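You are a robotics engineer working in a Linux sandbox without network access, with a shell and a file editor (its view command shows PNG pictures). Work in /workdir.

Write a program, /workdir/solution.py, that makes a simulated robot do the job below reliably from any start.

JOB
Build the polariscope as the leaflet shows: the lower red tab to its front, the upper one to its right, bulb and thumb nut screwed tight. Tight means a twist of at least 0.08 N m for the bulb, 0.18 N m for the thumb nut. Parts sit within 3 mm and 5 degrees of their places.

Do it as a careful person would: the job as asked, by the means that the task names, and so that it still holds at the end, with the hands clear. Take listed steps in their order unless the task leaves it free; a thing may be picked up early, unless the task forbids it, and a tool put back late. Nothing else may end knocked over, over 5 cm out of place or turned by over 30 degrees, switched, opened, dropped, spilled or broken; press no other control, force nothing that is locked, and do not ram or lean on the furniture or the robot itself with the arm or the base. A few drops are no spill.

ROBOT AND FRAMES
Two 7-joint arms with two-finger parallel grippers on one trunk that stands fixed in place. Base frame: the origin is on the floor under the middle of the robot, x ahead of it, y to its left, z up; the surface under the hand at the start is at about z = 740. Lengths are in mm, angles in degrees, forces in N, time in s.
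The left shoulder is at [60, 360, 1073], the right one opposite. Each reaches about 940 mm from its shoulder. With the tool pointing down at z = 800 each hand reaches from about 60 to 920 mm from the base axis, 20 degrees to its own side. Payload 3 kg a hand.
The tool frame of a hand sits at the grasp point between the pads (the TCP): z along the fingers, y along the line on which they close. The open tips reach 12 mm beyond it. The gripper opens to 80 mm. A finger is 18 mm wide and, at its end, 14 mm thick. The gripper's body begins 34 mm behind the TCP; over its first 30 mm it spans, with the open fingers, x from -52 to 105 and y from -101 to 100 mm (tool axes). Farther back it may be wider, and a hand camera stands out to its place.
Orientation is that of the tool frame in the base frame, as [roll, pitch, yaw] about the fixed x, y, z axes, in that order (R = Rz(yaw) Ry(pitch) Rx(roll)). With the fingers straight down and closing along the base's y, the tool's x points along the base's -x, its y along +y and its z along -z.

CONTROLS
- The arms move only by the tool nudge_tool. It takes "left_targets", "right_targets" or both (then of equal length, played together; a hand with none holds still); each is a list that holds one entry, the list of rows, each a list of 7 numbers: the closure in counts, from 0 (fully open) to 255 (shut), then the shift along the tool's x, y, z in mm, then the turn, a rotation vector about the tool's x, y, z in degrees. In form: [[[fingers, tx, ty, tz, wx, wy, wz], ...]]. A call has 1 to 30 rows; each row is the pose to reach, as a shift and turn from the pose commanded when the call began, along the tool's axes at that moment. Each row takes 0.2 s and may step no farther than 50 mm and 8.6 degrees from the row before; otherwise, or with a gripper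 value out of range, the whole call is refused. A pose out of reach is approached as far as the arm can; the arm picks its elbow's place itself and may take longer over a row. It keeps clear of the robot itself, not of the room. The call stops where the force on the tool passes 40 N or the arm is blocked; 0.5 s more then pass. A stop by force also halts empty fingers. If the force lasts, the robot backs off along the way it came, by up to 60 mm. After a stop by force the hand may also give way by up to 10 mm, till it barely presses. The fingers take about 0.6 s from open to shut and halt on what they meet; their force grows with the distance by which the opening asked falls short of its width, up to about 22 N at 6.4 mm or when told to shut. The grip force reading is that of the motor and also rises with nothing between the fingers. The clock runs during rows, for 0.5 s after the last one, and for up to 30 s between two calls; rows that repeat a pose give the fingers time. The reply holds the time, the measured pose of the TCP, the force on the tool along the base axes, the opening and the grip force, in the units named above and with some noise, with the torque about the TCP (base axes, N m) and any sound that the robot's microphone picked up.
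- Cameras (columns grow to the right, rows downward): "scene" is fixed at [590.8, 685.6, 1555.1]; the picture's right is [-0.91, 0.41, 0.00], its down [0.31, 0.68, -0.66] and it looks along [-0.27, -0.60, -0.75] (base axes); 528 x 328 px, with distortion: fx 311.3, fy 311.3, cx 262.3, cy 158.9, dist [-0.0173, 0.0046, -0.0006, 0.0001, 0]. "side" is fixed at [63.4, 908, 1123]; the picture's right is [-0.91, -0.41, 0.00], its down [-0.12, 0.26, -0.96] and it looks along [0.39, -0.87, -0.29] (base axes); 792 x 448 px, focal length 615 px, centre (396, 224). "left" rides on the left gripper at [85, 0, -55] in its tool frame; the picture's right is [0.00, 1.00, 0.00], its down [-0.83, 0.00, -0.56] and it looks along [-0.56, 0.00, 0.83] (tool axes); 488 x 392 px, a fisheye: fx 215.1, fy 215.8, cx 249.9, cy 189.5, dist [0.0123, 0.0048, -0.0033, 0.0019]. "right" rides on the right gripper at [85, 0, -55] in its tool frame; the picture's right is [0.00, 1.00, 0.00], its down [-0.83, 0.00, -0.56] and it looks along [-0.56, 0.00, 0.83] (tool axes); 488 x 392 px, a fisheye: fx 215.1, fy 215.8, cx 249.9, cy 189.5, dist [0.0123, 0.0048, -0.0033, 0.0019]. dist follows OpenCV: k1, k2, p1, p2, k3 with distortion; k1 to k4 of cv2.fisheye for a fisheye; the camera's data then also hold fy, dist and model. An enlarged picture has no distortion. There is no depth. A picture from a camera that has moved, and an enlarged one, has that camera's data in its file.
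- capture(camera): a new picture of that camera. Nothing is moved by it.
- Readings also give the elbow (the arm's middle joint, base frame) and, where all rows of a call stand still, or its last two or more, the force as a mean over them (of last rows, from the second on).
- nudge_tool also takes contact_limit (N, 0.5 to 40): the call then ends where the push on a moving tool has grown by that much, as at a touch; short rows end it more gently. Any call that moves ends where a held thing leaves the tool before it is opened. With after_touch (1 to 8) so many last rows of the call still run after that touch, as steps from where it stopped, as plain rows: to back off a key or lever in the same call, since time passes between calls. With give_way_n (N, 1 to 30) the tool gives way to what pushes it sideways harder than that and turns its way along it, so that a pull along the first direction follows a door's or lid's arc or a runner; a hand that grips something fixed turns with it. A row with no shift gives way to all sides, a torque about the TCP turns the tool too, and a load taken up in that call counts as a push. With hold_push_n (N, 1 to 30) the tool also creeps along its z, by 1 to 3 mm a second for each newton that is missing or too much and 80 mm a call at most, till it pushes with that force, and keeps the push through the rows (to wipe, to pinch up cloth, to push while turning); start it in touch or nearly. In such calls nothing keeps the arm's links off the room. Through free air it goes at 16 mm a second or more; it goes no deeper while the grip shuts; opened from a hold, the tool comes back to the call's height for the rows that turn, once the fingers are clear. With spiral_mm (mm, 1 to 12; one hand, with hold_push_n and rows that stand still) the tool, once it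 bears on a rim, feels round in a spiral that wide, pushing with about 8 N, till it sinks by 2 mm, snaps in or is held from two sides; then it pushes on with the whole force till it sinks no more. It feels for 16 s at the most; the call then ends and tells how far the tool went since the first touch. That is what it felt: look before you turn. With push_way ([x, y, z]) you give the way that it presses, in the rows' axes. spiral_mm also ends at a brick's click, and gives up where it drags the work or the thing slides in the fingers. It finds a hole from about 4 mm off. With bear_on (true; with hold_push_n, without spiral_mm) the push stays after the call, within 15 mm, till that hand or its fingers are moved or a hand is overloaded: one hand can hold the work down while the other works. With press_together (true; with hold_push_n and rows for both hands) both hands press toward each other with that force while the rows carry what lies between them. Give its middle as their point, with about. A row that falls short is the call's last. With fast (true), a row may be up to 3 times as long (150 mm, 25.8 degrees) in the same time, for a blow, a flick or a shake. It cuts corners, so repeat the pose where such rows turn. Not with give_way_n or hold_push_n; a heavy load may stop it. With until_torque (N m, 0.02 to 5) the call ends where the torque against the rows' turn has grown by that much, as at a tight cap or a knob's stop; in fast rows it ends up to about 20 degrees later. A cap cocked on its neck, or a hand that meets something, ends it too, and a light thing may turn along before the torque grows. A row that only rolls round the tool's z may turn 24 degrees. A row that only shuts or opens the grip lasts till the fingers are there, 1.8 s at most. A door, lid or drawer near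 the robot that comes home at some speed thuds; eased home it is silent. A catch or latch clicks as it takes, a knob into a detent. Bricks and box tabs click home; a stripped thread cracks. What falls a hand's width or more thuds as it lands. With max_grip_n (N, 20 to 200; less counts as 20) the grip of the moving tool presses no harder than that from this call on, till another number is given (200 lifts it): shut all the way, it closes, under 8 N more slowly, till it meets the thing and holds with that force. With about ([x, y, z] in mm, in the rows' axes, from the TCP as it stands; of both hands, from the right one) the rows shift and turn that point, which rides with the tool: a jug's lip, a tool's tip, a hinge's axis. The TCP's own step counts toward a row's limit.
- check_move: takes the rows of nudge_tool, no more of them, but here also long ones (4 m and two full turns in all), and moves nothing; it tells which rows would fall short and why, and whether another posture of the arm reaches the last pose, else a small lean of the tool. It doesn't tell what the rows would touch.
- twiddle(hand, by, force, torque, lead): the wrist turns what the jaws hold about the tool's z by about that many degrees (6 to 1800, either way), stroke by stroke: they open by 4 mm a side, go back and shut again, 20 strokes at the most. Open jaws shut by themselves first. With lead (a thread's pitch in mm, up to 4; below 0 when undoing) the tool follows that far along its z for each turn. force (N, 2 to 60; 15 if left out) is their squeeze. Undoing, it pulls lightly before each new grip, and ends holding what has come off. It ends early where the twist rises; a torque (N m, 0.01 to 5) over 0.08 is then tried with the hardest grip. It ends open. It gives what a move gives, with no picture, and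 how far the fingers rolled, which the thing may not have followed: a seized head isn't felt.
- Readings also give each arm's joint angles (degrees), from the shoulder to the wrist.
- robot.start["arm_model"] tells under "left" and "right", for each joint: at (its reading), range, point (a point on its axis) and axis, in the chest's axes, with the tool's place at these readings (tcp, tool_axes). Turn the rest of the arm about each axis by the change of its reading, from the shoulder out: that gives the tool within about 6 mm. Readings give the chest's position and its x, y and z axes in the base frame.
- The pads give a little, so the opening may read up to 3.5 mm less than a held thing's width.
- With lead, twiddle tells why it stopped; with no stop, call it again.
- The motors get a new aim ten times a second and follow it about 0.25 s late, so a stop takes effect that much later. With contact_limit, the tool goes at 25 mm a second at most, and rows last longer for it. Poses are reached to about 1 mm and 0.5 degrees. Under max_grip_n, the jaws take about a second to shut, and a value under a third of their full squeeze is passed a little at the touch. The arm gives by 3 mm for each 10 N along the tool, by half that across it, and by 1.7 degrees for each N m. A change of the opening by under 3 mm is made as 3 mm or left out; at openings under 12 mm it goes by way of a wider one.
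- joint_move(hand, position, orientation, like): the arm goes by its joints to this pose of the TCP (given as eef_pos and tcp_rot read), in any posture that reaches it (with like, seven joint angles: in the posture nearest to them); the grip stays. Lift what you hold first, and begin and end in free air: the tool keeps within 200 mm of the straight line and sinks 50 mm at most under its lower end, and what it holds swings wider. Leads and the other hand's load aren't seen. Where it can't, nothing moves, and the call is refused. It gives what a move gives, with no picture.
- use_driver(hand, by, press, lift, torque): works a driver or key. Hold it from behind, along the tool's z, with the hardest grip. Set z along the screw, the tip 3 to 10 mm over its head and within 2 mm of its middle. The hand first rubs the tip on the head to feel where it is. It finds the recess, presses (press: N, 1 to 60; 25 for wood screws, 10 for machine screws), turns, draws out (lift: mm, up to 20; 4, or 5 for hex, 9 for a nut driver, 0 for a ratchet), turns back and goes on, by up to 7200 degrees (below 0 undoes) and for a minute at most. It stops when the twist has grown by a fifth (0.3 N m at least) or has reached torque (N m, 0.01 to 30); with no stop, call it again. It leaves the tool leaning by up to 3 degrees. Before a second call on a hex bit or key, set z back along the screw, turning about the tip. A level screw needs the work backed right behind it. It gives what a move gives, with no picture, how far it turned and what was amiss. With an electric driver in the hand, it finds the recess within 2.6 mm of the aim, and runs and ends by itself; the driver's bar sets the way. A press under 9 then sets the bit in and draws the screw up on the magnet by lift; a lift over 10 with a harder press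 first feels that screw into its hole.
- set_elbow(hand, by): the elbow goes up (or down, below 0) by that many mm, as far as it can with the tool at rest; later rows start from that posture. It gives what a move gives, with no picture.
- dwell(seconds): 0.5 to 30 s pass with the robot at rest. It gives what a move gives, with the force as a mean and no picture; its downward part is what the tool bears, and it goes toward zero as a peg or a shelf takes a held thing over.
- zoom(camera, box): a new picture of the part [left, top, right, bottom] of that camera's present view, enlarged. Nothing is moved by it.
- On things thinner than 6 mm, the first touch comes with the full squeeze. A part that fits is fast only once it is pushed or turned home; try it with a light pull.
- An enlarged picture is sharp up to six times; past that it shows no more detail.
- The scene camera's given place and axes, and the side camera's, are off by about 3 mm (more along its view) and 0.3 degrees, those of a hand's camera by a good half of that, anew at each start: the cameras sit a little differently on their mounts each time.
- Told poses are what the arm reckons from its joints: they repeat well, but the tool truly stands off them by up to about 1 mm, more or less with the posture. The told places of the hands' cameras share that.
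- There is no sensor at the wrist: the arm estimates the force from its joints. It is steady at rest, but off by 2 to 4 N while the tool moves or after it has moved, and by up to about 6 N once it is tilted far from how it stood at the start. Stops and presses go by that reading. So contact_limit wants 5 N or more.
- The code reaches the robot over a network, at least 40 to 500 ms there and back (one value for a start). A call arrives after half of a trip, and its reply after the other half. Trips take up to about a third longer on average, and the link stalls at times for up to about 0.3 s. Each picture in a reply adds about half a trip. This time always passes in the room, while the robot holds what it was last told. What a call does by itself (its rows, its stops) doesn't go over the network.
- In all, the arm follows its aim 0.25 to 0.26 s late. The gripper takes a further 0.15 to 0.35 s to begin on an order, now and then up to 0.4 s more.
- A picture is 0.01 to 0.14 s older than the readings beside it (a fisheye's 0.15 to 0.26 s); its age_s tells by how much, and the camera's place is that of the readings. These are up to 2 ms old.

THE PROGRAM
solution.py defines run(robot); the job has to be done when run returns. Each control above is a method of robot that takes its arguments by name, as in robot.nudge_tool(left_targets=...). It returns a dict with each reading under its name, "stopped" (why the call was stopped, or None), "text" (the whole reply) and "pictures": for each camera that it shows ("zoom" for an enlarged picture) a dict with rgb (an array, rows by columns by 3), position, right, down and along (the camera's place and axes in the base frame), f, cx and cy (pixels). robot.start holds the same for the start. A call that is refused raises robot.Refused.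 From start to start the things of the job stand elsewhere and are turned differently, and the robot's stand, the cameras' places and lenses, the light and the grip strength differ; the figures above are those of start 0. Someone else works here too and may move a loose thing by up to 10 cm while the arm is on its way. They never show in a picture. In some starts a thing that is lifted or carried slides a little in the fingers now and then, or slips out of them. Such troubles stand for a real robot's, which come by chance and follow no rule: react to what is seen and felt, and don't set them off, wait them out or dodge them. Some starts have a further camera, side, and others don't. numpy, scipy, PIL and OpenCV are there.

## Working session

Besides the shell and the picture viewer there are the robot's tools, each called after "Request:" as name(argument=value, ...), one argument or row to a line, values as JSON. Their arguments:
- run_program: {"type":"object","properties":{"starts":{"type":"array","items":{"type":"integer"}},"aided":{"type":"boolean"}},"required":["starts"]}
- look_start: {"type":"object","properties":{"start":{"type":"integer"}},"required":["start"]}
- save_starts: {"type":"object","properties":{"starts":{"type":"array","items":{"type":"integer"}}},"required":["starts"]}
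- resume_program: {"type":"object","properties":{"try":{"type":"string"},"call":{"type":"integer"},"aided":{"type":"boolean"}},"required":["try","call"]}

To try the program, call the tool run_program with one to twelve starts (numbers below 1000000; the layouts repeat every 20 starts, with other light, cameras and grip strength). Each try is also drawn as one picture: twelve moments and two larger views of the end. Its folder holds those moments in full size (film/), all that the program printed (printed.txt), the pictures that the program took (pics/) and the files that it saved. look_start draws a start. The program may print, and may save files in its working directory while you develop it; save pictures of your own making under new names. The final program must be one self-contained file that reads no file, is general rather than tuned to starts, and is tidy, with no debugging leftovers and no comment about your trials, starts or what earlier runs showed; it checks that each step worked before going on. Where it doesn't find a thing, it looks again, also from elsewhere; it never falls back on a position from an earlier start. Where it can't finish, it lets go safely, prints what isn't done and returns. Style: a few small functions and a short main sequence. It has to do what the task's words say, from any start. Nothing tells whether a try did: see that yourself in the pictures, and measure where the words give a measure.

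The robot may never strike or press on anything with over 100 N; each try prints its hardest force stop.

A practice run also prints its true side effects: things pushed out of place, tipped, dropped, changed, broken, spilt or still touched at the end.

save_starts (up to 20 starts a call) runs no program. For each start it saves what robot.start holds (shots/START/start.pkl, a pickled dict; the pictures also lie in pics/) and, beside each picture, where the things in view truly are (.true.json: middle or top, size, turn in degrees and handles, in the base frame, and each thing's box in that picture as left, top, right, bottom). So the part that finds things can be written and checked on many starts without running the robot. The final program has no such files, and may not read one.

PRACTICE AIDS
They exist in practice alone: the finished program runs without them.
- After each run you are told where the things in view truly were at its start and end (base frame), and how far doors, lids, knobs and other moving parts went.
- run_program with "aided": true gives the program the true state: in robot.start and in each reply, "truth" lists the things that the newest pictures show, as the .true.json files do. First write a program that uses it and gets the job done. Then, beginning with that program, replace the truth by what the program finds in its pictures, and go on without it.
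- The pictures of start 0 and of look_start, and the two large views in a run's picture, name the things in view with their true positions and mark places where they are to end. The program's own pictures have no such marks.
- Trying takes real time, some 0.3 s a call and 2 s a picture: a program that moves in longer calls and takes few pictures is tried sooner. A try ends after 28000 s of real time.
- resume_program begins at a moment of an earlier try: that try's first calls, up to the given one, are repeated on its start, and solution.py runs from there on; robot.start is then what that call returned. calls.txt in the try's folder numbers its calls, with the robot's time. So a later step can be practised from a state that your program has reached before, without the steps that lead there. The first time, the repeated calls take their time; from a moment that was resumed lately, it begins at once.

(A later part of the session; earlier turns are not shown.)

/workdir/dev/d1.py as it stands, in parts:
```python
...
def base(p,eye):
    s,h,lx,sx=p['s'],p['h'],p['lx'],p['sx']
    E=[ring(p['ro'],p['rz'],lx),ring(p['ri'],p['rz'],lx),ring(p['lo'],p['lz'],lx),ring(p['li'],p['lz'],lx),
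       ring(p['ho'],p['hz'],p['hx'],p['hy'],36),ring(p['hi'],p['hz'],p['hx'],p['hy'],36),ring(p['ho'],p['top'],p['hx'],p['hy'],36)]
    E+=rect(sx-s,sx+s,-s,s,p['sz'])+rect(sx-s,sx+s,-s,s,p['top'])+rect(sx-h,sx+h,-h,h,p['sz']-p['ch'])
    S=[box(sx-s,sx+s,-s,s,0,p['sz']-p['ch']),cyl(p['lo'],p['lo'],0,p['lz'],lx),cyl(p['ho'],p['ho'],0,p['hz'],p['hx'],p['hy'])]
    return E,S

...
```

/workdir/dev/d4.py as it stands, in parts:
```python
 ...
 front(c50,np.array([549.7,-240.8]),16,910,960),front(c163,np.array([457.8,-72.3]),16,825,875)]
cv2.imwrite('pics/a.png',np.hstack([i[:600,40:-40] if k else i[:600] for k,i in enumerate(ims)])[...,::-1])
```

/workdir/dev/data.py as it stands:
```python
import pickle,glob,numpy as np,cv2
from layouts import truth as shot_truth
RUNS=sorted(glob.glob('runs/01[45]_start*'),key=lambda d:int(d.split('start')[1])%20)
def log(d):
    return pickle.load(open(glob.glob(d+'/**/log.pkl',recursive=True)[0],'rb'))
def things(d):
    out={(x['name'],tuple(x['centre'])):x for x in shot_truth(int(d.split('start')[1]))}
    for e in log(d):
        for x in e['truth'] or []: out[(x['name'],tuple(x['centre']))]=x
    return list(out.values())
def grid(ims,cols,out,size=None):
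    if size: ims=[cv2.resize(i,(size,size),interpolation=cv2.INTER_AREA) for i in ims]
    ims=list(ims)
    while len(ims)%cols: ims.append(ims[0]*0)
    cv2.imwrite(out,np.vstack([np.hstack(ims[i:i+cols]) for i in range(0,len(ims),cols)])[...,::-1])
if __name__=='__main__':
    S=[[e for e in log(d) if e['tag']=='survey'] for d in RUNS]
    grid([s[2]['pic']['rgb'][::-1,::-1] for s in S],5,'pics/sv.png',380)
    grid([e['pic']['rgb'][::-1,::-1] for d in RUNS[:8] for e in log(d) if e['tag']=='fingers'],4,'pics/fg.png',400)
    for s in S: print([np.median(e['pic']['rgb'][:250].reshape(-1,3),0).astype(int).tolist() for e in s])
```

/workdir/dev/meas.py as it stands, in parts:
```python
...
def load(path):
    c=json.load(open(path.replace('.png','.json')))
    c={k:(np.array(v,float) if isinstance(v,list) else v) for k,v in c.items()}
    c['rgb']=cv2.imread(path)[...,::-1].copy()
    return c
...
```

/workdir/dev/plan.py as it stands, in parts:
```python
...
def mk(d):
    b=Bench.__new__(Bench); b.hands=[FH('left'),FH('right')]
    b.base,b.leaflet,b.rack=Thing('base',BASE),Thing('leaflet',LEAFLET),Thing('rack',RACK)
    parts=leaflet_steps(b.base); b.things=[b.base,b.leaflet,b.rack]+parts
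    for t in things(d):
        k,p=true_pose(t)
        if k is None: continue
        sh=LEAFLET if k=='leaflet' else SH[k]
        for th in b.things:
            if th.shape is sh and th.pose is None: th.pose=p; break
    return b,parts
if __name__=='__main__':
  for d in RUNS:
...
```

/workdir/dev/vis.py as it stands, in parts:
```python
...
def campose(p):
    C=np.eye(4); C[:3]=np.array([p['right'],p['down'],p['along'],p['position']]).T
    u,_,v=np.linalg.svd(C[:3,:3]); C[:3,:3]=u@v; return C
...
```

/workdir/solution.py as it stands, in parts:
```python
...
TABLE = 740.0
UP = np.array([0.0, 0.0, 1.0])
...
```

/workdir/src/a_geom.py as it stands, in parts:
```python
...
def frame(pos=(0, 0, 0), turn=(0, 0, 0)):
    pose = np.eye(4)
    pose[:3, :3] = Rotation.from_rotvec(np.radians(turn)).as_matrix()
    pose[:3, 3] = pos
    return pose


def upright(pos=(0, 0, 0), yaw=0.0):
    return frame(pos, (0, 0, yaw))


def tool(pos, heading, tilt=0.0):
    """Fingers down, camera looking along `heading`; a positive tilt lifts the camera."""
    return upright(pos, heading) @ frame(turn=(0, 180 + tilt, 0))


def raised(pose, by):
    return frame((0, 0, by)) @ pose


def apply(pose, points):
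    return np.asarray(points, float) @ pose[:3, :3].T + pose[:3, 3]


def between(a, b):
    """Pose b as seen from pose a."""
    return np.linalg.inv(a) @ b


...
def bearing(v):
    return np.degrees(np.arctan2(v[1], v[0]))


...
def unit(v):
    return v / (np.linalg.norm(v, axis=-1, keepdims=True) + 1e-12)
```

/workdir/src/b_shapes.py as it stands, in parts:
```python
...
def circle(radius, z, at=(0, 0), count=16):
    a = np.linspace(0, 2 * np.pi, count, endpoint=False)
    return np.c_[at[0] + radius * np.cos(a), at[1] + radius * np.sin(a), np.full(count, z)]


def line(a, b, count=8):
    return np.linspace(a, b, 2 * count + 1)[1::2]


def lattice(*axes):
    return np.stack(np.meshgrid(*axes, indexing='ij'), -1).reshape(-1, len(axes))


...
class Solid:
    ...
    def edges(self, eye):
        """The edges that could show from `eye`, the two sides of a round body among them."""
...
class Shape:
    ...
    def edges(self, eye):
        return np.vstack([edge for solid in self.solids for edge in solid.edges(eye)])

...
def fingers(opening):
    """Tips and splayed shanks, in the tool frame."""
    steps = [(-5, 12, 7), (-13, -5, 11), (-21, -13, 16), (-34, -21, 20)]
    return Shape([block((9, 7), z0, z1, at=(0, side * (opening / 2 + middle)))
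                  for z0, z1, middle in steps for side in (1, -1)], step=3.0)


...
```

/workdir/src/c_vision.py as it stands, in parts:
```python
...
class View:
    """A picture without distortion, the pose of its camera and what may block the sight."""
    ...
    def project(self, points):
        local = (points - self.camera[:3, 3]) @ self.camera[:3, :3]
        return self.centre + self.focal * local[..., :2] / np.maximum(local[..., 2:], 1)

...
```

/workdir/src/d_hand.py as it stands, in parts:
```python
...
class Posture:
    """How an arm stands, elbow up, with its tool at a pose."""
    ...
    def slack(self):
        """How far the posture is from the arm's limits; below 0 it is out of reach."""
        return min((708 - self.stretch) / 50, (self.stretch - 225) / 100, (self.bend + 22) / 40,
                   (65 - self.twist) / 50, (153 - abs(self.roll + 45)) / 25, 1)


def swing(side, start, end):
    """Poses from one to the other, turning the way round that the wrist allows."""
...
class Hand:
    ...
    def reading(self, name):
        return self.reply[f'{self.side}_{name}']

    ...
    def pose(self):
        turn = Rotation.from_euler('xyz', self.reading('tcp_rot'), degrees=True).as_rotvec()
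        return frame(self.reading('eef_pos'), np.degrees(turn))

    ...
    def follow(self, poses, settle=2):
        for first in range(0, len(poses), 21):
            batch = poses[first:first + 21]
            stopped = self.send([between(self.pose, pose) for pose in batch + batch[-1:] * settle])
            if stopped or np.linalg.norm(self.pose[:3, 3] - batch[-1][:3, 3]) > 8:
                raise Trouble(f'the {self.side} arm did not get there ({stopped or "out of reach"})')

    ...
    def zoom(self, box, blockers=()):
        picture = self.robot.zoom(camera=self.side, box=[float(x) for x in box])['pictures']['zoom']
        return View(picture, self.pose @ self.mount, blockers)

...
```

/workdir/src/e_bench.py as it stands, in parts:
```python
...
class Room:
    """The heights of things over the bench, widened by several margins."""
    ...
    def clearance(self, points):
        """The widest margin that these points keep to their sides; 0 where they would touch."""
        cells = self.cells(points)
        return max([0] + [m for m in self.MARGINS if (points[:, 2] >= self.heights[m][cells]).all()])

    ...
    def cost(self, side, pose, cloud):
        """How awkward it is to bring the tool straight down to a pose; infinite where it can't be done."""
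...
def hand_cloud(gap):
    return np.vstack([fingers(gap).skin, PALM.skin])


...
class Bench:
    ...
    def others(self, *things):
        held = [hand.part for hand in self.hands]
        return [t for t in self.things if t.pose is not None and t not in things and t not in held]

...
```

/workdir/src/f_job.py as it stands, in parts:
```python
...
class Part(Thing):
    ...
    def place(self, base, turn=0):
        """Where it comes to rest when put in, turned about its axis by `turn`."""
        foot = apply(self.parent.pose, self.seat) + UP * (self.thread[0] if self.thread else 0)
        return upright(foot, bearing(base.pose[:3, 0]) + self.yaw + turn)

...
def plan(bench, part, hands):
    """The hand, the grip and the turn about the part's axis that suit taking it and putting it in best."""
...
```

```bash
cd /workdir; cat > dev/plan4.py <<'E'
from plan import *
hd=lambda T:bearing(np.cross(T[:3,1],UP))
tl=lambda T:np.degrees(np.arcsin(T[2,0]))
for x in (450,520):
  for z in (950,1020):
    for back in (0,15,30):
        T=frame((x,0,z),(0,back,0))@tool((0,0,0),-90,-45)
        P=Posture('left',T); Q=Posture('left',T@frame((0,0,-70)))
        print(x,z,back,T[:3,2],'st %d tw %d be %d ro %d slack %.2f | %.2f'%(P.stretch,P.twist,P.bend,P.roll,P.slack(),Q.slack()),P.links[1], 'low',apply(T,PALM.skin)[:,2].min().round())
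for d in RUNS:
    b,parts=mk(d); p=parts[0]
    if p.pose[2,2]>.7: continue
    room=Room(b.others(p))
    st=upright((*apply(p.pose,(0,0,37))[:2],TABLE),bearing(p.pose[:3,2]))
    o=d[9:]
    for name,x,h,w in (('cap',-29,0,14),('rcap',-29,180,14),('gl',0,0,26),('rgl',0,180,26),('end',-11,90,52),('rend',-11,-90,52)):
        best=[]
        for t in (0,-15,15):
          for z in (15.5,19):
            s=st@tool((x,0,z),h,t); c=hand_cloud(w+15)
            sides=''.join(k[0] for k in ('left','right') if room.cost(k,s,c)<np.inf)
            if sides: best.append((room.clearance(apply(s,c)),t==0,-z,t,sides))
        o+=' | %s '%name+('c%d z%d t%d %s'%(lambda m:(m[0],-m[2],m[3],m[4]))(max(best)) if best else '-')
    print(o)
E
python3 dev/plan4.py; python3 dev/plan.py | cut -d'|' -f1,6
```

```text
450 950 0 [ 0.   -0.71 -0.71] st 403 tw 81 be 34 ro -121 slack -0.33 | -0.12 [ 374.68  114.2  1128.55] low 896.0
450 950 15 [-0.18 -0.71 -0.68] st 422 tw 70 be 47 ro -105 slack -0.12 | 0.05 [ 410.2   129.87 1129.29] low 894.0
450 950 30 [-0.35 -0.71 -0.61] st 448 tw 65 be 60 ro -93 slack -0.01 | 0.13 [ 449.16  142.32 1124.17] low 895.0
450 1020 0 [ 0.   -0.71 -0.71] st 400 tw 69 be 36 ro -108 slack -0.10 | 0.08 [ 366.29  127.18 1185.56] low 966.0
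450 1020 15 [-0.18 -0.71 -0.68] st 425 tw 63 be 50 ro -95 slack 0.03 | 0.16 [ 404.79  140.48 1189.75] low 964.0
450 1020 30 [-0.35 -0.71 -0.61] st 452 tw 61 be 64 ro -85 slack 0.08 | 0.19 [ 444.84  151.07 1186.57] low 965.0
520 950 0 [ 0.   -0.71 -0.71] st 456 tw 74 be 38 ro -118 slack -0.19 | -0.03 [ 442.42  117.   1125.74] low 896.0
520 950 15 [-0.18 -0.71 -0.68] st 479 tw 65 be 51 ro -103 slack -0.01 | 0.12 [ 478.63  132.47 1127.02] low 894.0
520 950 30 [-0.35 -0.71 -0.61] st 507 tw 61 be 64 ro -91 slack 0.08 | 0.18 [ 517.58  145.19 1121.78] low 895.0
520 1020 0 [ 0.   -0.71 -0.71] st 456 tw 65 be 41 ro -107 slack -0.01 | 0.12 [ 436.08  127.64 1185.1 ] low 966.0
520 1020 15 [-0.18 -0.71 -0.68] st 482 tw 59 be 55 ro -94 slack 0.10 | 0.20 [ 474.49  141.27 1189.01] low 964.0
520 1020 30 [-0.35 -0.71 -0.61] st 511 tw 58 be 68 ro -84 slack 0.14 | 0.23 [ 514.26  152.56 1185.18] low 965.0
start20 | cap c4 z19 t0 lr | rcap c4 z19 t0 lr | gl c4 z15 t15 l | rgl c4 z15 t-15 l | end c22 z15 t0 l | rend c22 z15 t0 r
start21 | cap - | rcap - | gl c14 z19 t0 lr | rgl c14 z19 t0 lr | end c22 z15 t0 lr | rend c22 z15 t0 lr
start2 | cap c8 z19 t0 lr | rcap c8 z19 t0 lr | gl c8 z19 t0 lr | rgl c8 z19 t0 lr | end c22 z15 t0 r | rend c22 z15 t0 l
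start5 | cap - | rcap - | gl - | rgl - | end - | rend -
start8 | cap c22 z15 t0 lr | rcap c8 z15 t0 lr | gl c8 z15 t-15 l | rgl c8 z15 t15 lr | end - | rend c4 z15 t15 l
start10 | cap - | rcap - | gl - | rgl - | end - | rend -
start11 | cap c2 z19 t-15 lr | rcap c2 z19 t15 lr | gl - | rgl - | end c22 z15 t15 r | rend -
start14 | cap - | rcap - | gl - | rgl - | end - | rend -
start15 | cap - | rcap - | gl c4 z19 t0 lr | rgl c4 z19 t0 lr | end c14 z15 t0 l | rend c14 z15 t0 r
start16 | cap c8 z15 t0 r | rcap c8 z15 t15 r | gl - | rgl - | end - | rend -
start18 | cap c14 z19 t15 lr | rcap - | gl c2 z19 t15 lr | rgl - | end - | rend -
start19 | cap - | rcap - | gl - | rgl - | end - | rend -
start20 12s bulb FAIL | rod r 145/-20 c22>44/-20 c8 
start21 14s bulb r 25/-15 c4>120/75 c14 r170 | rod r 141/-20 c22>44/-20 c8 
start2 10s bulb FAIL | rod r 138/-20 c22>29/-20 c4 
start3 11s bulb r -28/10 c8>0/10 c22 r170 | rod r 136/-20 c22>29/-20 c4 
start4 13s bulb r -28/10 c8>30/10 c22 r170 | rod FAIL 
start5 10s bulb FAIL | rod r 143/-20 c22>75/-20 c8 
start6 10s bulb r 31/-10 c8>75/-10 c22 r170 | rod r 136/-30 c22>29/-30 c2 
start7 11s bulb r 116/-20 c8>164/-20 c22 r170 | rod r 131/-20 c22>75/-20 c8 
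start8 9s bulb FAIL | rod r 149/-20 c22>44/-20 c8 
start9 10s bulb r 159/-10 c8>-165/-10 c22 r170 | rod FAIL 
start10 10s bulb FAIL | rod r 149/-20 c22>29/-20 c4 
start11 11s bulb FAIL | rod r 141/-20 c22>29/-20 c4 
start12 9s bulb r 40/-10 c8>75/-10 c22 r170 | rod r 145/-20 c22>29/-20 c4 
start13 13s bulb r 130/-20 c8>165/-20 c22 r170 | rod r 145/-20 c22>75/-20 c8 
start14 10s bulb FAIL | rod r -46/20 c22>-105/20 c8 
start15 11s bulb FAIL | rod r 145/-20 c22>44/-20 c8 
start16 8s bulb FAIL | rod r 154/-20 c22>29/-20 c4 
start17 11s bulb r 98/-10 c8>134/-10 c22 r170 | rod r 143/-20 c22>29/-20 c4 
start18 10s bulb FAIL | rod r 149/-20 c22>59/-20 c8 
start19 11s bulb FAIL | rod r 149/-20 c22>74/-20 c8 
```

```bash
cd /workdir; cat > dev/plan5.py <<'E'
from plan import *
ims=[]
for i in (5,10,14,19,11,16,18,4,9):
    d=RUNS[i]; b,parts=mk(d); p=parts[0]
    im=np.zeros((400,400,3),np.uint8)+40
    c=apply(p.pose,(0,0,30))
    P=np.vstack([apply(t.pose,t.shape.skin) for t in b.things if t.pose is not None]); P=P[np.argsort(P[:,2])]
    for q in P:
        u=(int(200-(q[1]-c[1])*1.1),int(200-(q[0]-c[0])*1.1)); h=q[2]-740
        cv2.circle(im,u,2,(int(min(255,60+h*3)),int(max(0,200-h*2)),int(max(0,120-h))),-1)
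    cv2.circle(im,(200,200),int(102*1.1),(255,255,255),1)
    cv2.putText(im,'%d bulb %d %d'%(i,c[0],c[1]),(5,15),0,.5,(255,255,255))
    ims.append(im)
grid(ims,3,'pics/a.png')
E
python3 dev/plan5.py
```

```text
(no output)
```

View /workdir/pics/a.png

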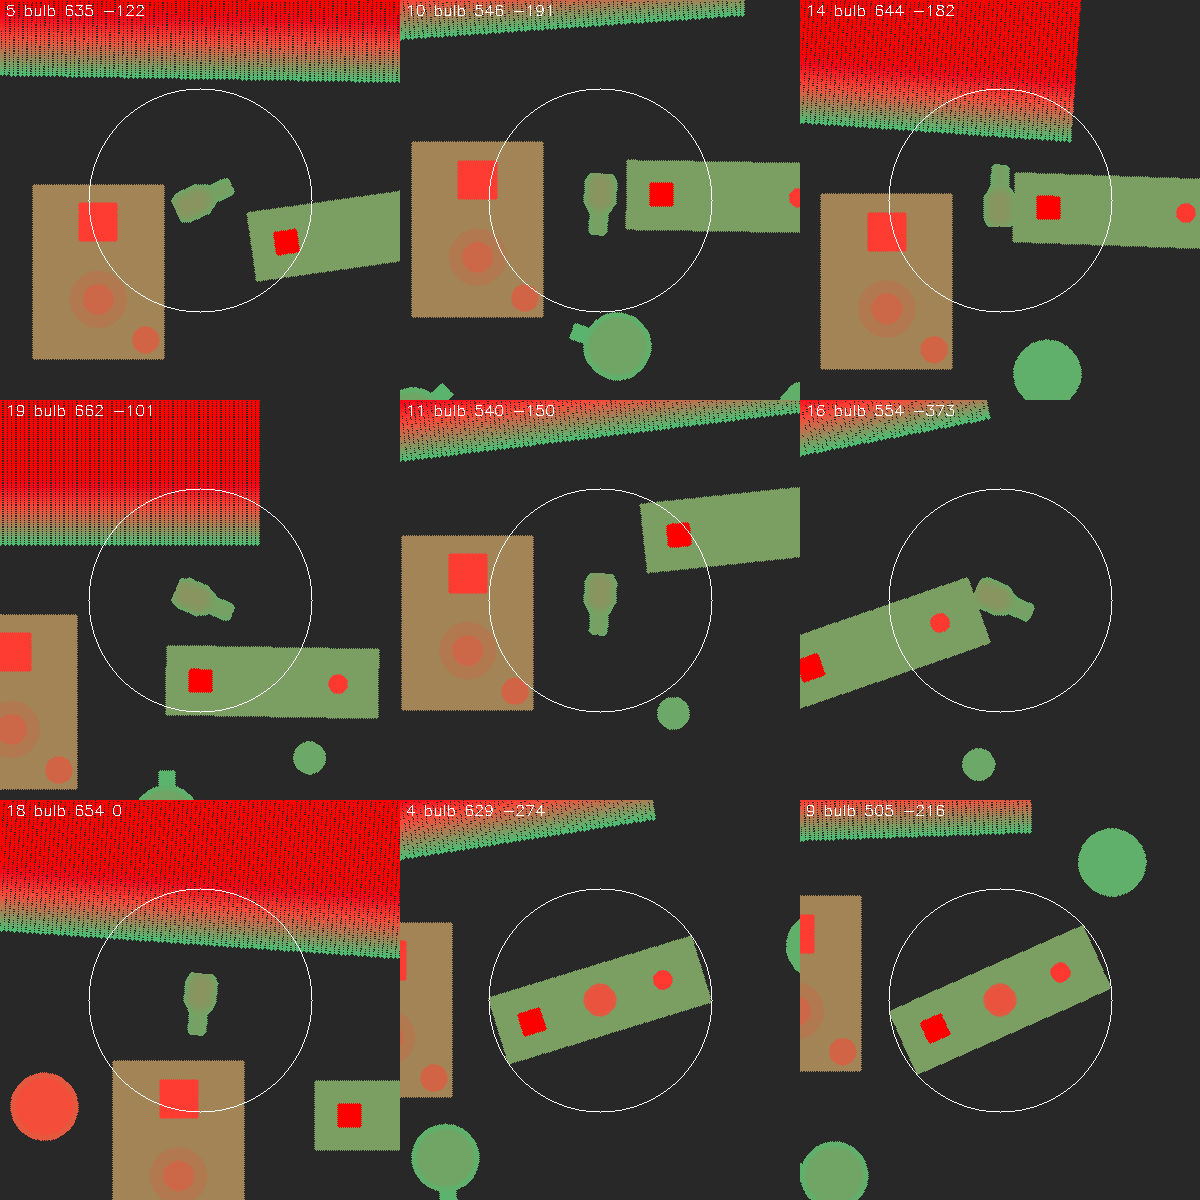

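```bash
cd /workdir; cat > dev/plan6.py <<'E'
from plan import *
import itertools
tips=lambda g:fingers(g).skin
for i in (5,10,14,19,11,16,18):
    d=RUNS[i]; b,parts=mk(d); p=parts[0]
    st=upright((*apply(p.pose,(0,0,37))[:2],TABLE),bearing(p.pose[:3,2]))
    for drop in (0,1):
        room=Room(b.others(p,*([parts[6]] if drop else [])))
        res=[]
        for name,xs,hs,w in (('cap',(-29,-33),(0,180),14),('gl',(-4,0,5),(0,180),26),('end',(-11,),(90,-90),52)):
          for off in (0,-15,15,-30,30):
            ww=w+ (18 if name!='end' else 8)*abs(np.sin(np.radians(off)))+10
            c=hand_cloud(ww)[::2]; f=tips(ww)
            for x,h,t,r in itertools.product(xs,hs,(0,-15,15,30,45),(0,-8,8)):
                s=st@tool((x,0,0),h+off,t)@frame(turn=(r,0,0))
                z=1.5-(apply(s,f)[:,2].min()-TABLE)
                for zz in {max(z,13.5),max(z,19)}:
                    if zz>21: continue
                    ss=raised(s,zz); cl=room.clearance(apply(ss,c))
                    if cl>=2:
                        sides=''.join(k[0] for k in ('left','right') if room.cost(k,ss,c)<np.inf)
                        res.append((bool(sides),cl,-abs(off),-abs(r),name,x,h,off,t,r,round(zz),sides))
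        res.sort(reverse=True)
        print(i,'no column' if drop else 'column',len(res),sum(r[0] for r in res),[r[1:2]+r[4:] for r in res[:3]])
E
python3 dev/plan6.py
```

```text
5 column 74 46 [(14, 'gl', -4, 0, -15, 0, -8, 19, 'r'), (14, 'gl', -4, 0, -15, 0, -8, 18, 'r'), (8, 'gl', 5, 0, -15, 0, 0, 19, 'r')]
5 no column 369 358 [(14, 'gl', 0, 0, -15, 0, 0, 19, 'r'), (14, 'gl', 0, 0, -15, 0, 0, 14, 'r'), (14, 'gl', -4, 180, -15, 15, 0, 19, 'r')]
10 column 1 1 [(2, 'cap', -33, 180, 0, 30, 8, 19, 'l')]
10 no column 62 59 [(14, 'end', -11, 90, 0, 0, 0, 19, 'r'), (14, 'end', -11, 90, 0, -15, 0, 19, 'r'), (14, 'end', -11, 90, 0, 0, 8, 20, 'r')]
14 column 0 0 []
14 no column 0 0 []
19 column 11 6 [(4, 'cap', -29, 0, -30, 15, 8, 19, 'lr'), (4, 'cap', -33, 0, -30, 15, -8, 19, 'r'), (2, 'cap', -29, 0, -30, 15, 0, 19, 'r')]
19 no column 150 144 [(22, 'end', -11, -90, 15, 0, 0, 19, 'lr'), (22, 'end', -11, -90, 15, 0, 0, 14, 'lr'), (22, 'end', -11, -90, 15, -15, 0, 19, 'lr')]
11 column 221 199 [(22, 'end', -11, 90, 0, 15, 0, 19, 'r'), (22, 'end', -11, 90, 0, 15, 0, 15, 'r'), (22, 'end', -11, 90, 15, 0, 8, 20, 'r')]
11 no column 538 526 [(22, 'end', -11, 90, 0, 15, 0, 19, 'r'), (22, 'end', -11, 90, 0, 15, 0, 15, 'r'), (22, 'end', -11, 90, 0, 0, 0, 19, 'r')]
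16 column 322 188 [(22, 'cap', -33, 180, 30, 30, 0, 19, 'r'), (22, 'cap', -33, 180, 30, 30, 0, 16, 'r'), (22, 'cap', -33, 180, 30, 15, 0, 19, 'r')]
16 no column 322 188 [(22, 'cap', -33, 180, 30, 30, 0, 19, 'r'), (22, 'cap', -33, 180, 30, 30, 0, 16, 'r'), (22, 'cap', -33, 180, 30, 15, 0, 19, 'r')]
18 column 107 89 [(14, 'cap', -29, 0, 0, 15, 0, 19, 'lr'), (14, 'cap', -33, 0, 0, 15, 0, 19, 'lr'), (14, 'cap', -29, 0, 0, 15, 8, 19, 'lr')]
18 no column 107 89 [(14, 'cap', -29, 0, 0, 15, 0, 19, 'lr'), (14, 'cap', -33, 0, 0, 15, 0, 19, 'lr'), (14, 'cap', -29, 0, 0, 15, 8, 19, 'lr')]
```

```bash
cd /workdir; cat > /tmp/t.py <<'E'
import sys; sys.path.insert(0,'dev')
from plan import *
ims=[]
for i in (5,10,14,19,11,16,18,0,1,2,8,15):
    d=RUNS[i]; b,parts=mk(d); p=parts[0]
    e=[e for e in log(d) if e['tag']=='survey']
    best=None
    for x in e:
        v=View(x['pic'],campose(x['pic'])); u=v.project(apply(p.pose,(0,0,26)))
        k=abs(v.camera[1,3]-p.pose[1,3])
        if best is None or k<best[0]: best=(k,v,u)
    k,v,u=best
    M=np.array([[4,0,200-4*u[0]],[0,4,150-4*u[1]]])
    im=cv2.warpAffine((255*(v.rgb/255)**.7).astype(np.uint8),M,(400,300),flags=cv2.INTER_CUBIC)
    q=v.project(apply(p.pose,(0,0,0)))*4+M[:,2]; cv2.circle(im,(int(q[0]),int(q[1])),3,(255,0,0),-1)
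    im=im[::-1,::-1].copy(); cv2.putText(im,str(i),(5,20),0,.7,(255,255,0),2); ims.append(im)
grid(ims,3,'pics/a.png')
E
python3 /tmp/t.py
```

```text
(no output)
```

View /workdir/pics/a.png

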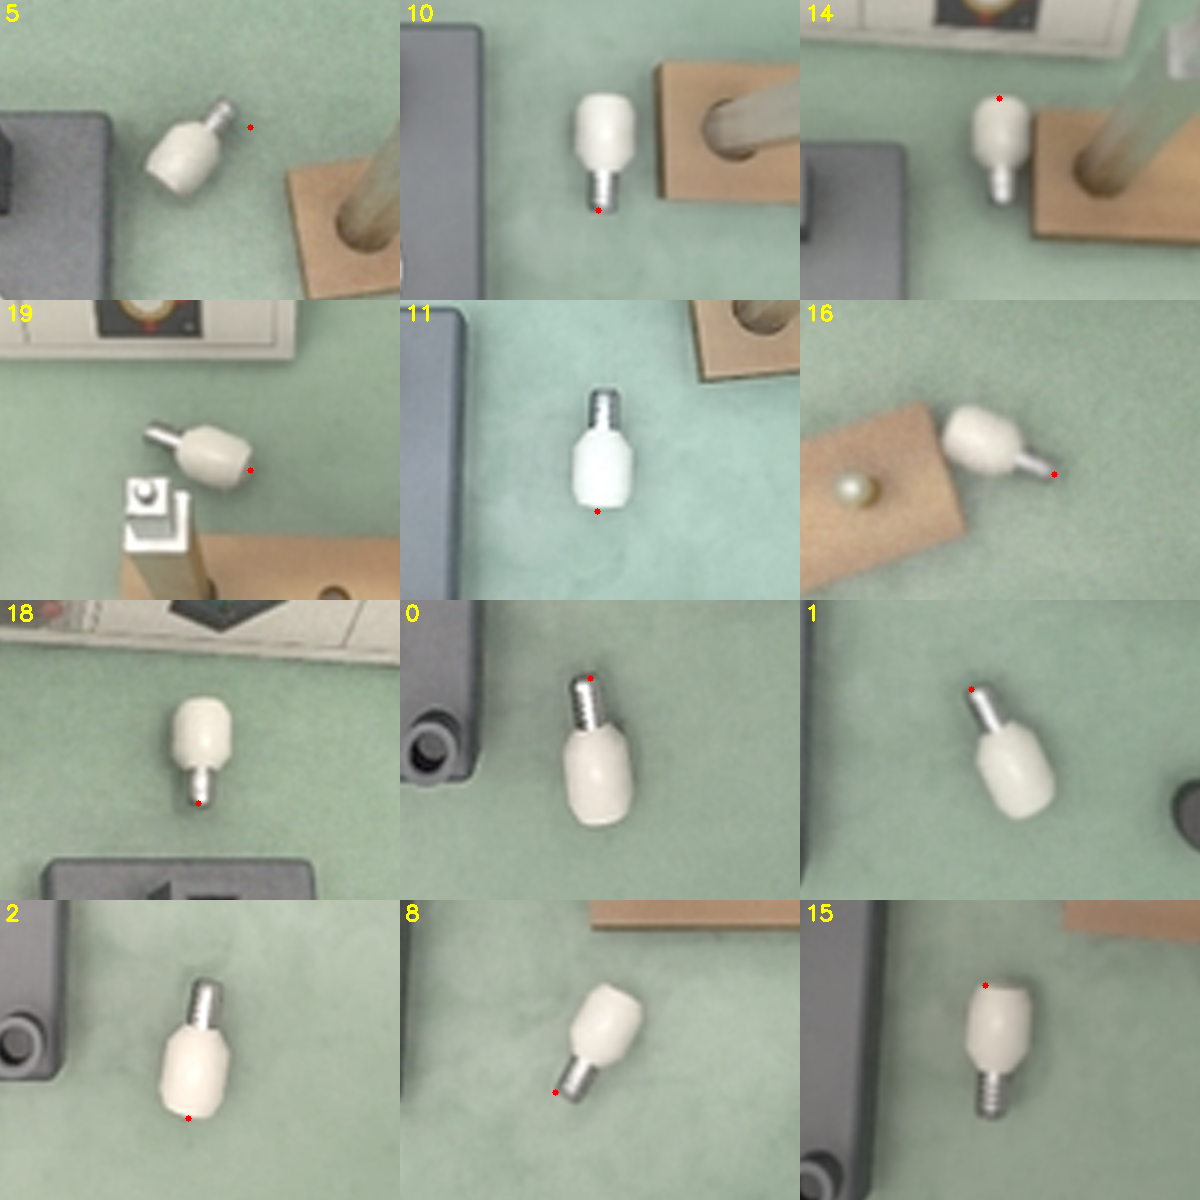

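```bash
cd /workdir; cat dev/det3.py | head -40
```

```text
import sys; sys.path[:0]=['dev']
from det import *
class FB(Bench):
    def __init__(s,V):
        s.V=V; s.hands=[]
        s.base, s.leaflet, s.rack = Thing('base', BASE), Thing('leaflet', LEAFLET), Thing('rack', RACK)
        s.things=[s.base,s.leaflet,s.rack]+[Thing(k,SH[k]) for k in 'bulb housing diffuser filter stage rod column arm nut filter magnifier'.split()]
    def overview(s): return s.V
    def guesses(s,views,shape,spots,found):
        o=Bench.guesses(s,views,shape,spots,found); s.last[shape]=sorted([round(float(r),2) for p,r in o])[::-1][:3]; return o
for d in RUNS[int(sys.argv[1])::2]:
    t0=time.time(); B=FB(survey_views(d)); B.last={}; B.survey(); T=[true_pose(t) for t in things(d)]; out=[]
    for t in B.things:
        if t.pose is None: out.append(t.name+' NONE'); continue
        mid=(0,0,26) if t.name=='bulb' else (0,0,0)
        e=min([np.linalg.norm(apply(t.pose,mid)-apply(Q,mid)) for k,Q in T if k==t.name or (k,t.name)==('lying','bulb')] or [-1])
        if e>4 or t.name in('bulb','rod','column'): out.append(f'{t.name} {e:.1f} {B.last[t.shape]}')
    print(d[5:],round(time.time()-t0),out,flush=True)
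```

```bash
cd /workdir; cat >> dev/det3.py <<'E'
    pickle.dump([t.pose for t in B.things],open('/workdir/dev/est_%d.pkl'%(int(d.split('start')[1])%20),'wb'))
E
(python3 dev/det3.py 0 > /tmp/d0.txt & python3 dev/det3.py 1 > /tmp/d1.txt; wait)
python3 - <<'E'
p='/workdir/dev/plan.py'; s=open(p).read()
s=s.replace('''    return b,parts
''','''    est=pickle.load(open('/workdir/dev/est_%d.pkl'%(int(d.split('start')[1])%20),'rb'))
    for th,e in zip(b.things,est):
        if th.pose is None or th.shape is BULB: th.pose=e
    return b,parts
''')
open(p,'w').write(s)
E
sed -i 's/for off in (0,-15,15,-30,30):/for off in (0,-15,15,-30,30):/; s/(0,-15,15,30,45),(0,-8,8))/(0,-15,15,30,40,50),(0,))/; s/if zz>21: continue/if zz>20: continue/' dev/plan6.py; python3 dev/plan6.py
```

```text
5 column 30 22 [(8, 'gl', 5, 0, -30, 0, 0, 19, 'r'), (8, 'gl', 5, 0, -30, 0, 0, 14, 'r'), (8, 'end', -11, 90, 30, 0, 0, 19, 'l')]
5 no column 206 204 [(14, 'gl', 0, 180, -30, 15, 0, 19, 'r'), (14, 'gl', 0, 0, -30, 0, 0, 19, 'r'), (14, 'gl', 0, 0, -30, 0, 0, 14, 'r')]
10 column 0 0 []
10 no column 41 39 [(8, 'end', -11, 90, 0, 15, 0, 19, 'r'), (8, 'end', -11, 90, 0, 15, 0, 15, 'r'), (8, 'end', -11, 90, 0, 0, 0, 19, 'r')]
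14 column 0 0 []
14 no column 0 0 []
19 column 1 1 [(2, 'gl', 5, 180, -30, 15, 0, 19, 'lr')]
19 no column 59 58 [(22, 'end', -11, 90, 15, 0, 0, 19, 'lr'), (22, 'end', -11, 90, 15, 0, 0, 14, 'lr'), (22, 'end', -11, 90, 15, -15, 0, 19, 'lr')]
11 column 96 94 [(22, 'end', -11, -90, 0, 15, 0, 19, 'r'), (22, 'end', -11, -90, 0, 15, 0, 15, 'r'), (22, 'end', -11, 90, 30, 0, 0, 19, 'lr')]
11 no column 303 297 [(22, 'end', -11, 90, 0, 30, 0, 19, 'l'), (22, 'end', -11, 90, 0, 30, 0, 16, 'l'), (22, 'end', -11, 90, 0, 15, 0, 19, 'lr')]
16 column 145 73 [(14, 'cap', -33, 180, 15, 15, 0, 19, 'r'), (14, 'cap', -33, 0, 15, 0, 0, 19, 'r'), (14, 'cap', -33, 0, 15, 0, 0, 14, 'r')]
16 no column 145 73 [(14, 'cap', -33, 180, 15, 15, 0, 19, 'r'), (14, 'cap', -33, 0, 15, 0, 0, 19, 'r'), (14, 'cap', -33, 0, 15, 0, 0, 14, 'r')]
18 column 48 40 [(14, 'cap', -29, 0, 0, 15, 0, 19, 'lr'), (14, 'cap', -33, 0, 0, 15, 0, 19, 'lr'), (8, 'gl', -4, 0, 0, 15, 0, 19, 'lr')]
18 no column 48 40 [(14, 'cap', -29, 0, 0, 15, 0, 19, 'lr'), (14, 'cap', -33, 0, 0, 15, 0, 19, 'lr'), (8, 'gl', -4, 0, 0, 15, 0, 19, 'lr')]
```

```bash
cd /workdir; cat > dev/plan7.py <<'E'
from plan import *
for i in (2,4,6,9,10,16):
    d=RUNS[i]; b,parts=mk(d)
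    for p in parts[:5]: p.pose=raised(p.place(b.base),-p.thread[0] if p.thread else 0)
    p=parts[5]; room=Room(b.others(p)); c=hand_cloud(24); print(i,'base',b.base.pose[:2,3],'rod',p.pose[:2,3],'col',parts[6].pose[:2,3])
    for t in (-30,-20,-10,0,10,20,30):
        o='  t%3d'%t
        for side in ('left','right'):
            pk=min(room.cost(side,p.pose@tool((0,0,46),h,t),c) for h in range(0,360,15))
            opts=sorted((room.cost(side,p.place(b.base)@tool((0,0,46),h,t),c),h) for h in range(0,360,10))[:2]
            o+=' %s pick %.1f place '%(side[0],pk)+' '.join('%d:%.1f/c%d'%(h,k,room.clearance(apply(p.place(b.base)@tool((0,0,46),h,t),c))) for k,h in opts if k<99)+' |'
        print(o)
E
python3 dev/plan7.py
```

```text
2 base [520. -30.] rod [ 624. -289.] col [ 617. -164.]
  t-30 l pick inf place  | r pick 1.1 place  |
  t-20 l pick inf place 20:10.2/c2 | r pick 0.7 place 40:3.3/c8 50:3.3/c8 |
  t-10 l pick inf place  | r pick 0.7 place  |
  t  0 l pick inf place  | r pick 0.7 place  |
  t 10 l pick inf place 240:4.0/c4 230:4.0/c4 | r pick 0.7 place 210:4.2/c4 220:5.1/c4 |
  t 20 l pick inf place 250:2.1/c8 240:2.1/c8 | r pick 0.7 place 270:10.4/c2 |
  t 30 l pick inf place 250:2.2/c8 240:2.4/c8 | r pick 1.1 place  |
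4 base [620. -80.] rod [ 647. -331.] col [ 609. -212.]
  t-30 l pick inf place 20:10.6/c2 | r pick 0.7 place  |
  t-20 l pick inf place  | r pick 0.7 place  |
  t-10 l pick inf place  | r pick 0.7 place  |
  t  0 l pick inf place  | r pick 0.7 place  |
  t 10 l pick inf place  | r pick 0.7 place  |
  t 20 l pick inf place  | r pick 0.7 place  |
  t 30 l pick inf place 200:9.3/c2 | r pick 0.7 place  |
6 base [620.  20.] rod [ 601. -224.] col [ 629. -102.]
  t-30 l pick 1.5 place  | r pick 0.9 place 30:9.9/c2 |
  t-20 l pick 1.5 place 20:8.7/c2 | r pick 0.8 place 20:9.4/c2 |
  t-10 l pick 1.5 place  | r pick 0.7 place  |
  t  0 l pick inf place  | r pick 0.7 place  |
  t 10 l pick 2.7 place  | r pick 0.7 place  |
  t 20 l pick 1.5 place 200:8.7/c2 | r pick 0.8 place 200:9.4/c2 |
  t 30 l pick 1.5 place 200:6.3/c4 210:9.7/c2 | r pick 0.9 place  |
9 base [520. -30.] rod [ 530. -271.] col [ 479. -157.]
  t-30 l pick 3.9 place  | r pick 0.7 place  |
  t-20 l pick 3.5 place  | r pick 0.7 place  |
  t-10 l pick 1.0 place  | r pick 0.7 place  |
  t  0 l pick 3.4 place  | r pick 0.7 place  |
  t 10 l pick 0.9 place  | r pick 0.7 place  |
  t 20 l pick 3.5 place  | r pick 0.7 place  |
  t 30 l pick 3.5 place  | r pick 0.7 place  |
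10 base [520. -80.] rod [ 549. -372.] col [ 552. -247.]
  t-30 l pick inf place  | r pick 0.7 place  |
  t-20 l pick inf place 20:9.9/c2 | r pick 0.7 place 50:4.4/c8 30:5.6/c4 |
  t-10 l pick inf place  | r pick 0.7 place  |
  t  0 l pick inf place  | r pick 0.7 place  |
  t 10 l pick inf place 240:4.0/c4 230:4.0/c4 | r pick 0.7 place 210:4.3/c4 |
  t 20 l pick inf place 250:2.0/c8 240:2.1/c8 | r pick 0.7 place 210:5.6/c4 270:10.5/c2 |
  t 30 l pick inf place 250:2.1/c8 240:2.3/c8 | r pick 0.7 place  |
16 base [520. -30.] rod [ 534. -319.] col [ 493. -201.]
  t-30 l pick 6.7 place  | r pick 0.7 place  |
  t-20 l pick inf place 20:10.2/c2 | r pick 0.7 place 30:5.3/c4 40:5.3/c4 |
  t-10 l pick inf place  | r pick 0.7 place  |
  t  0 l pick inf place  | r pick 0.7 place  |
  t 10 l pick inf place 240:4.0/c4 230:4.0/c4 | r pick 0.7 place 210:4.2/c4 220:5.1/c4 |
  t 20 l pick inf place 250:2.1/c8 260:4.0/c4 | r pick 0.7 place 270:10.4/c2 |
  t 30 l pick 6.7 place 220:5.0/c4 210:5.5/c4 | r pick 0.7 place  |
```

```bash
cd /workdir; cat > dev/plan8.py <<'E'
from plan import *
def lying_grips():
    out=[]
    for x,h,w in ((-29,0,14),(-29,180,14),(0,0,26),(0,180,26),(-11,90,52),(-11,-90,52)):
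        for t in (0,-15,15): out.append((np.linalg.inv(LYING)@tool((x,0,17),h,t),w))
    return out
for i in (5,10,14,19,11,18):
    d=RUNS[i]; b,parts=mk(d); p=parts[0]
    room=Room(b.others(p)); full=Room(b.others()); c=hand_cloud(80)[::3]; f=fingers(80).skin
    axis=unit(p.pose[:3,2]*(1,1,0)); mid=apply(p.pose,(0,0,26))
    for way in (axis,-axis):
        after=[]
        for L in (30,60,90,120):
            if room.clearance(line(mid,mid+way*(L+26),12))<8: break
            m=frame(way*L)@p.pose
            after.append((L,round(min(room.cost(k,m@g,hand_cloud(w+13)) for g,w in lying_grips() for k in ('left','right')),1)))
        res=[]; t0=time.time()
        for h,t,lean,fi,lat in lattice([a+k for a in range(0,360,90) for k in (-15,0,15)],(-30,-15,0,15,30),(-20,-10,0,10,20),(1,-1),(-4,0,4)):
            T=tool((0,0,0),bearing(way)+h,t)@frame(turn=(lean,0,0))
            tip=apply(T,(0,fi*47,12)); low=apply(T,f)[:,2].min()
            if tip[2]-low>18: continue
            pos=mid-way*41+lat*np.cross(UP,way)-tip; pos[2]=TABLE+2-low
            T[:3,3]=pos
            cl=full.clearance(apply(T,c))
            if not cl: continue
            reach=0
            for L in (15,30,45,60,75,90,105,120):
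                k=room.clearance(apply(frame(way*(L+6))@T,c))
                if k<min(cl,4): break
                reach=L
            sides=''.join(k[0] for k in ('left','right') if room.cost(k,T,c)<np.inf and room.cost(k,frame(way*reach)@T,c)<np.inf)
            if sides and reach: res.append((min(cl,4),reach,cl,int(h),int(t),int(lean),int(fi),int(lat),sides))
        res.sort(reverse=True)
        print(i,'way %.0f'%bearing(way),after,len(res),res[:3],'%.1fs'%(time.time()-t0))
E
python3 dev/plan8.py | sed 's/np.float64//g'
```

```text
5 way 134 [] 1 [(4, 15, 4, 195, 15, 20, 1, -4, 'r')] 0.3s
5 way -46 [(30, (4.9)), (60, inf), (90, inf), (120, inf)] 0 [] 0.2s
10 way -4 [(30, inf), (60, 1.1), (90, 1.1), (120, 1.1)] 3 [(2, 30, 2, 90, 15, -20, -1, 4, 'r'), (2, 15, 2, 285, 0, 10, 1, 0, 'lr'), (2, 15, 2, 165, 15, 20, 1, -4, 'l')] 0.3s
10 way 176 [(30, (2.2)), (60, inf)] 0 [] 0.3s
14 way -6 [] 5 [(4, 30, 4, 105, 15, 0, -1, 4, 'r'), (4, 30, 4, 105, 15, 0, -1, 0, 'r'), (2, 30, 2, 90, 15, -10, -1, 0, 'r')] 0.2s
14 way 174 [(30, inf), (60, inf), (90, inf), (120, 4.0)] 0 [] 0.2s
19 way -113 [(30, inf), (60, inf)] 4 [(4, 60, 4, 105, 0, 10, -1, 0, 'lr'), (4, 45, 8, 105, 0, 10, -1, -4, 'lr'), (2, 60, 2, 105, 0, 0, -1, 0, 'l')] 0.3s
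19 way 67 [(30, inf), (60, inf), (90, inf)] 10 [(4, 45, 4, 285, 0, -10, 1, -4, 'r'), (4, 30, 4, 285, 15, 0, 1, -4, 'r'), (4, 30, 4, 105, 0, 10, -1, -4, 'r')] 0.3s
11 way 179 [(30, (0.9)), (60, 1.1), (90, 0.7), (120, 0.7)] 63 [(4, 120, 14, 285, 0, 10, -1, -4, 'r'), (4, 120, 8, 285, 0, 10, -1, 4, 'r'), (4, 120, 8, 285, 0, 10, -1, 0, 'r')] 0.5s
11 way -1 [(30, 4.0), (60, inf), (90, inf), (120, inf)] 153 [(4, 120, 4, 90, 0, 10, -1, 4, 'r'), (4, 120, 4, 90, 0, 10, -1, 0, 'r'), (4, 120, 4, 90, 0, 10, -1, -4, 'r')] 1.0s
18 way 2 [] 0 [] 0.2s
18 way -178 [] 3 [(4, 30, 4, 165, 0, -10, 1, 4, 'l'), (4, 30, 4, 165, 0, -10, 1, 0, 'l'), (2, 30, 2, 165, 0, -10, 1, -4, 'l')] 0.2s
```

```bash
cd /workdir; cat src/[a-e]_*.py > solution.py; cat >> solution.py <<'E'

def run(robot):
    import pickle
    h = Hand(robot, 'left'); out = []
    cam = robot.start['pictures']['side']
    for hd in (24, -21, -66, -156):
        h.follow(swing('left', h.pose, tool((330, 330, 880), hd)), 4)
        r = robot.zoom(camera='side', box=[150, 0, 642, 448])
        out.append((h.pose, dict(r['pictures']['zoom']), h.reading('joint angles')))
    pickle.dump(out, open('log.pkl', 'wb'))
E
```

```text
(no output)
```

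Request:
run_program(
  starts=[0],
)

```text
start 0: the program ran to its end; ended at 15 s after 8 calls; force stops 0; side effects: none; picture: runs/016_start0/film.png
truly, at the start (base frame, mm): lamp housing middle [310.0, 74.0, 771.0], turned 14.0 degrees; diffuser ring middle [471.0, 254.0, 749.0], turned 77.0 degrees; polarising filter middle [549.0, 109.0, 749.0], turned 47.0 degrees; stage ring middle [358.0, 214.0, 746.0], turned -137.0 degrees; conoscope rod middle [516.0, -331.0, 779.0], turned -80.0 degrees; square column middle [495.0, -208.0, 833.0], turned -80.0 degrees; filter arm middle [459.0, 405.0, 753.0], turned -2.0 degrees; polarising filter middle [283.0, -36.0, 749.0], turned -179.0 degrees; magnifier ring middle [328.0, -325.0, 746.0], turned 165.0 degrees; bulb middle [399.0, -134.0, 753.0], turned 98.0 degrees; thumb nut middle [272.0, -220.0, 748.0], turned 24.0 degrees; parts rack middle [506.0, -272.0, 750.0], turned -80.0 degrees; leaflet middle [735.0, 9.0, 873.0], turned -89.0 degrees; polariscope base middle [470.0, -30.0, 775.0], turned -90.0 degrees; sample bag middle [792.0, 365.0, 750.0], turned -96.0 degrees
truly, at the end (base frame, mm): lamp housing middle [310.0, 74.0, 771.0], turned 14.0 degrees; diffuser ring middle [471.0, 254.0, 749.0], turned 77.0 degrees; polarising filter middle [549.0, 109.0, 749.0], turned 47.0 degrees; stage ring middle [358.0, 214.0, 746.0], turned -137.0 degrees; conoscope rod middle [516.0, -331.0, 779.0], turned -80.0 degrees; square column middle [495.0, -208.0, 833.0], turned -80.0 degrees; filter arm middle [459.0, 405.0, 753.0], turned -2.0 degrees; polarising filter middle [283.0, -36.0, 749.0], turned -179.0 degrees; magnifier ring middle [328.0, -325.0, 746.0], turned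 165.0 degrees; bulb middle [399.0, -134.0, 753.0], turned 98.0 degrees; thumb nut middle [272.0, -220.0, 748.0], turned 24.0 degrees; parts rack middle [506.0, -272.0, 750.0], turned -80.0 degrees; polariscope base middle [470.0, -30.0, 775.0], turned -90.0 degrees
```

```bash
cd /workdir; cat > /tmp/t.py <<'E'
import sys; sys.path.insert(0,'dev')
from vis import *
ims=[]
for T,pic,q in log('runs/016_start0'):
    v=View(pic,campose(pic)); im=cv2.resize((255*(v.rgb/255)**.7).astype(np.uint8),None,fx=1.3,fy=1.3,interpolation=cv2.INTER_CUBIC)
    for s in PALM.solids+fingers(80).solids:
        for e in s.edges(between(T,v.camera)[:3,3]):
            for u in v.project(apply(T,e[:,:3])): cv2.circle(im,tuple(int(x) for x in (u+.5)*1.3),1,(255,0,0),-1)
    ims.append(im); print(im.shape,q)
grid(ims,2,'pics/a.png')
E
python3 /tmp/t.py
```

```text
(582, 1030, 3) [-42.5, -47.5, 69.8, 173.9, 65.0, 49.7, -11.2]
(582, 1030, 3) [-42.0, -44.7, 67.7, 173.8, 62.1, 47.7, -55.0]
(582, 1030, 3) [-42.8, -47.0, 69.5, 173.7, 64.5, 49.4, -101.0]
(582, 1030, 3) [-42.5, -46.6, 69.3, 173.8, 64.3, 49.1, -190.9]
```

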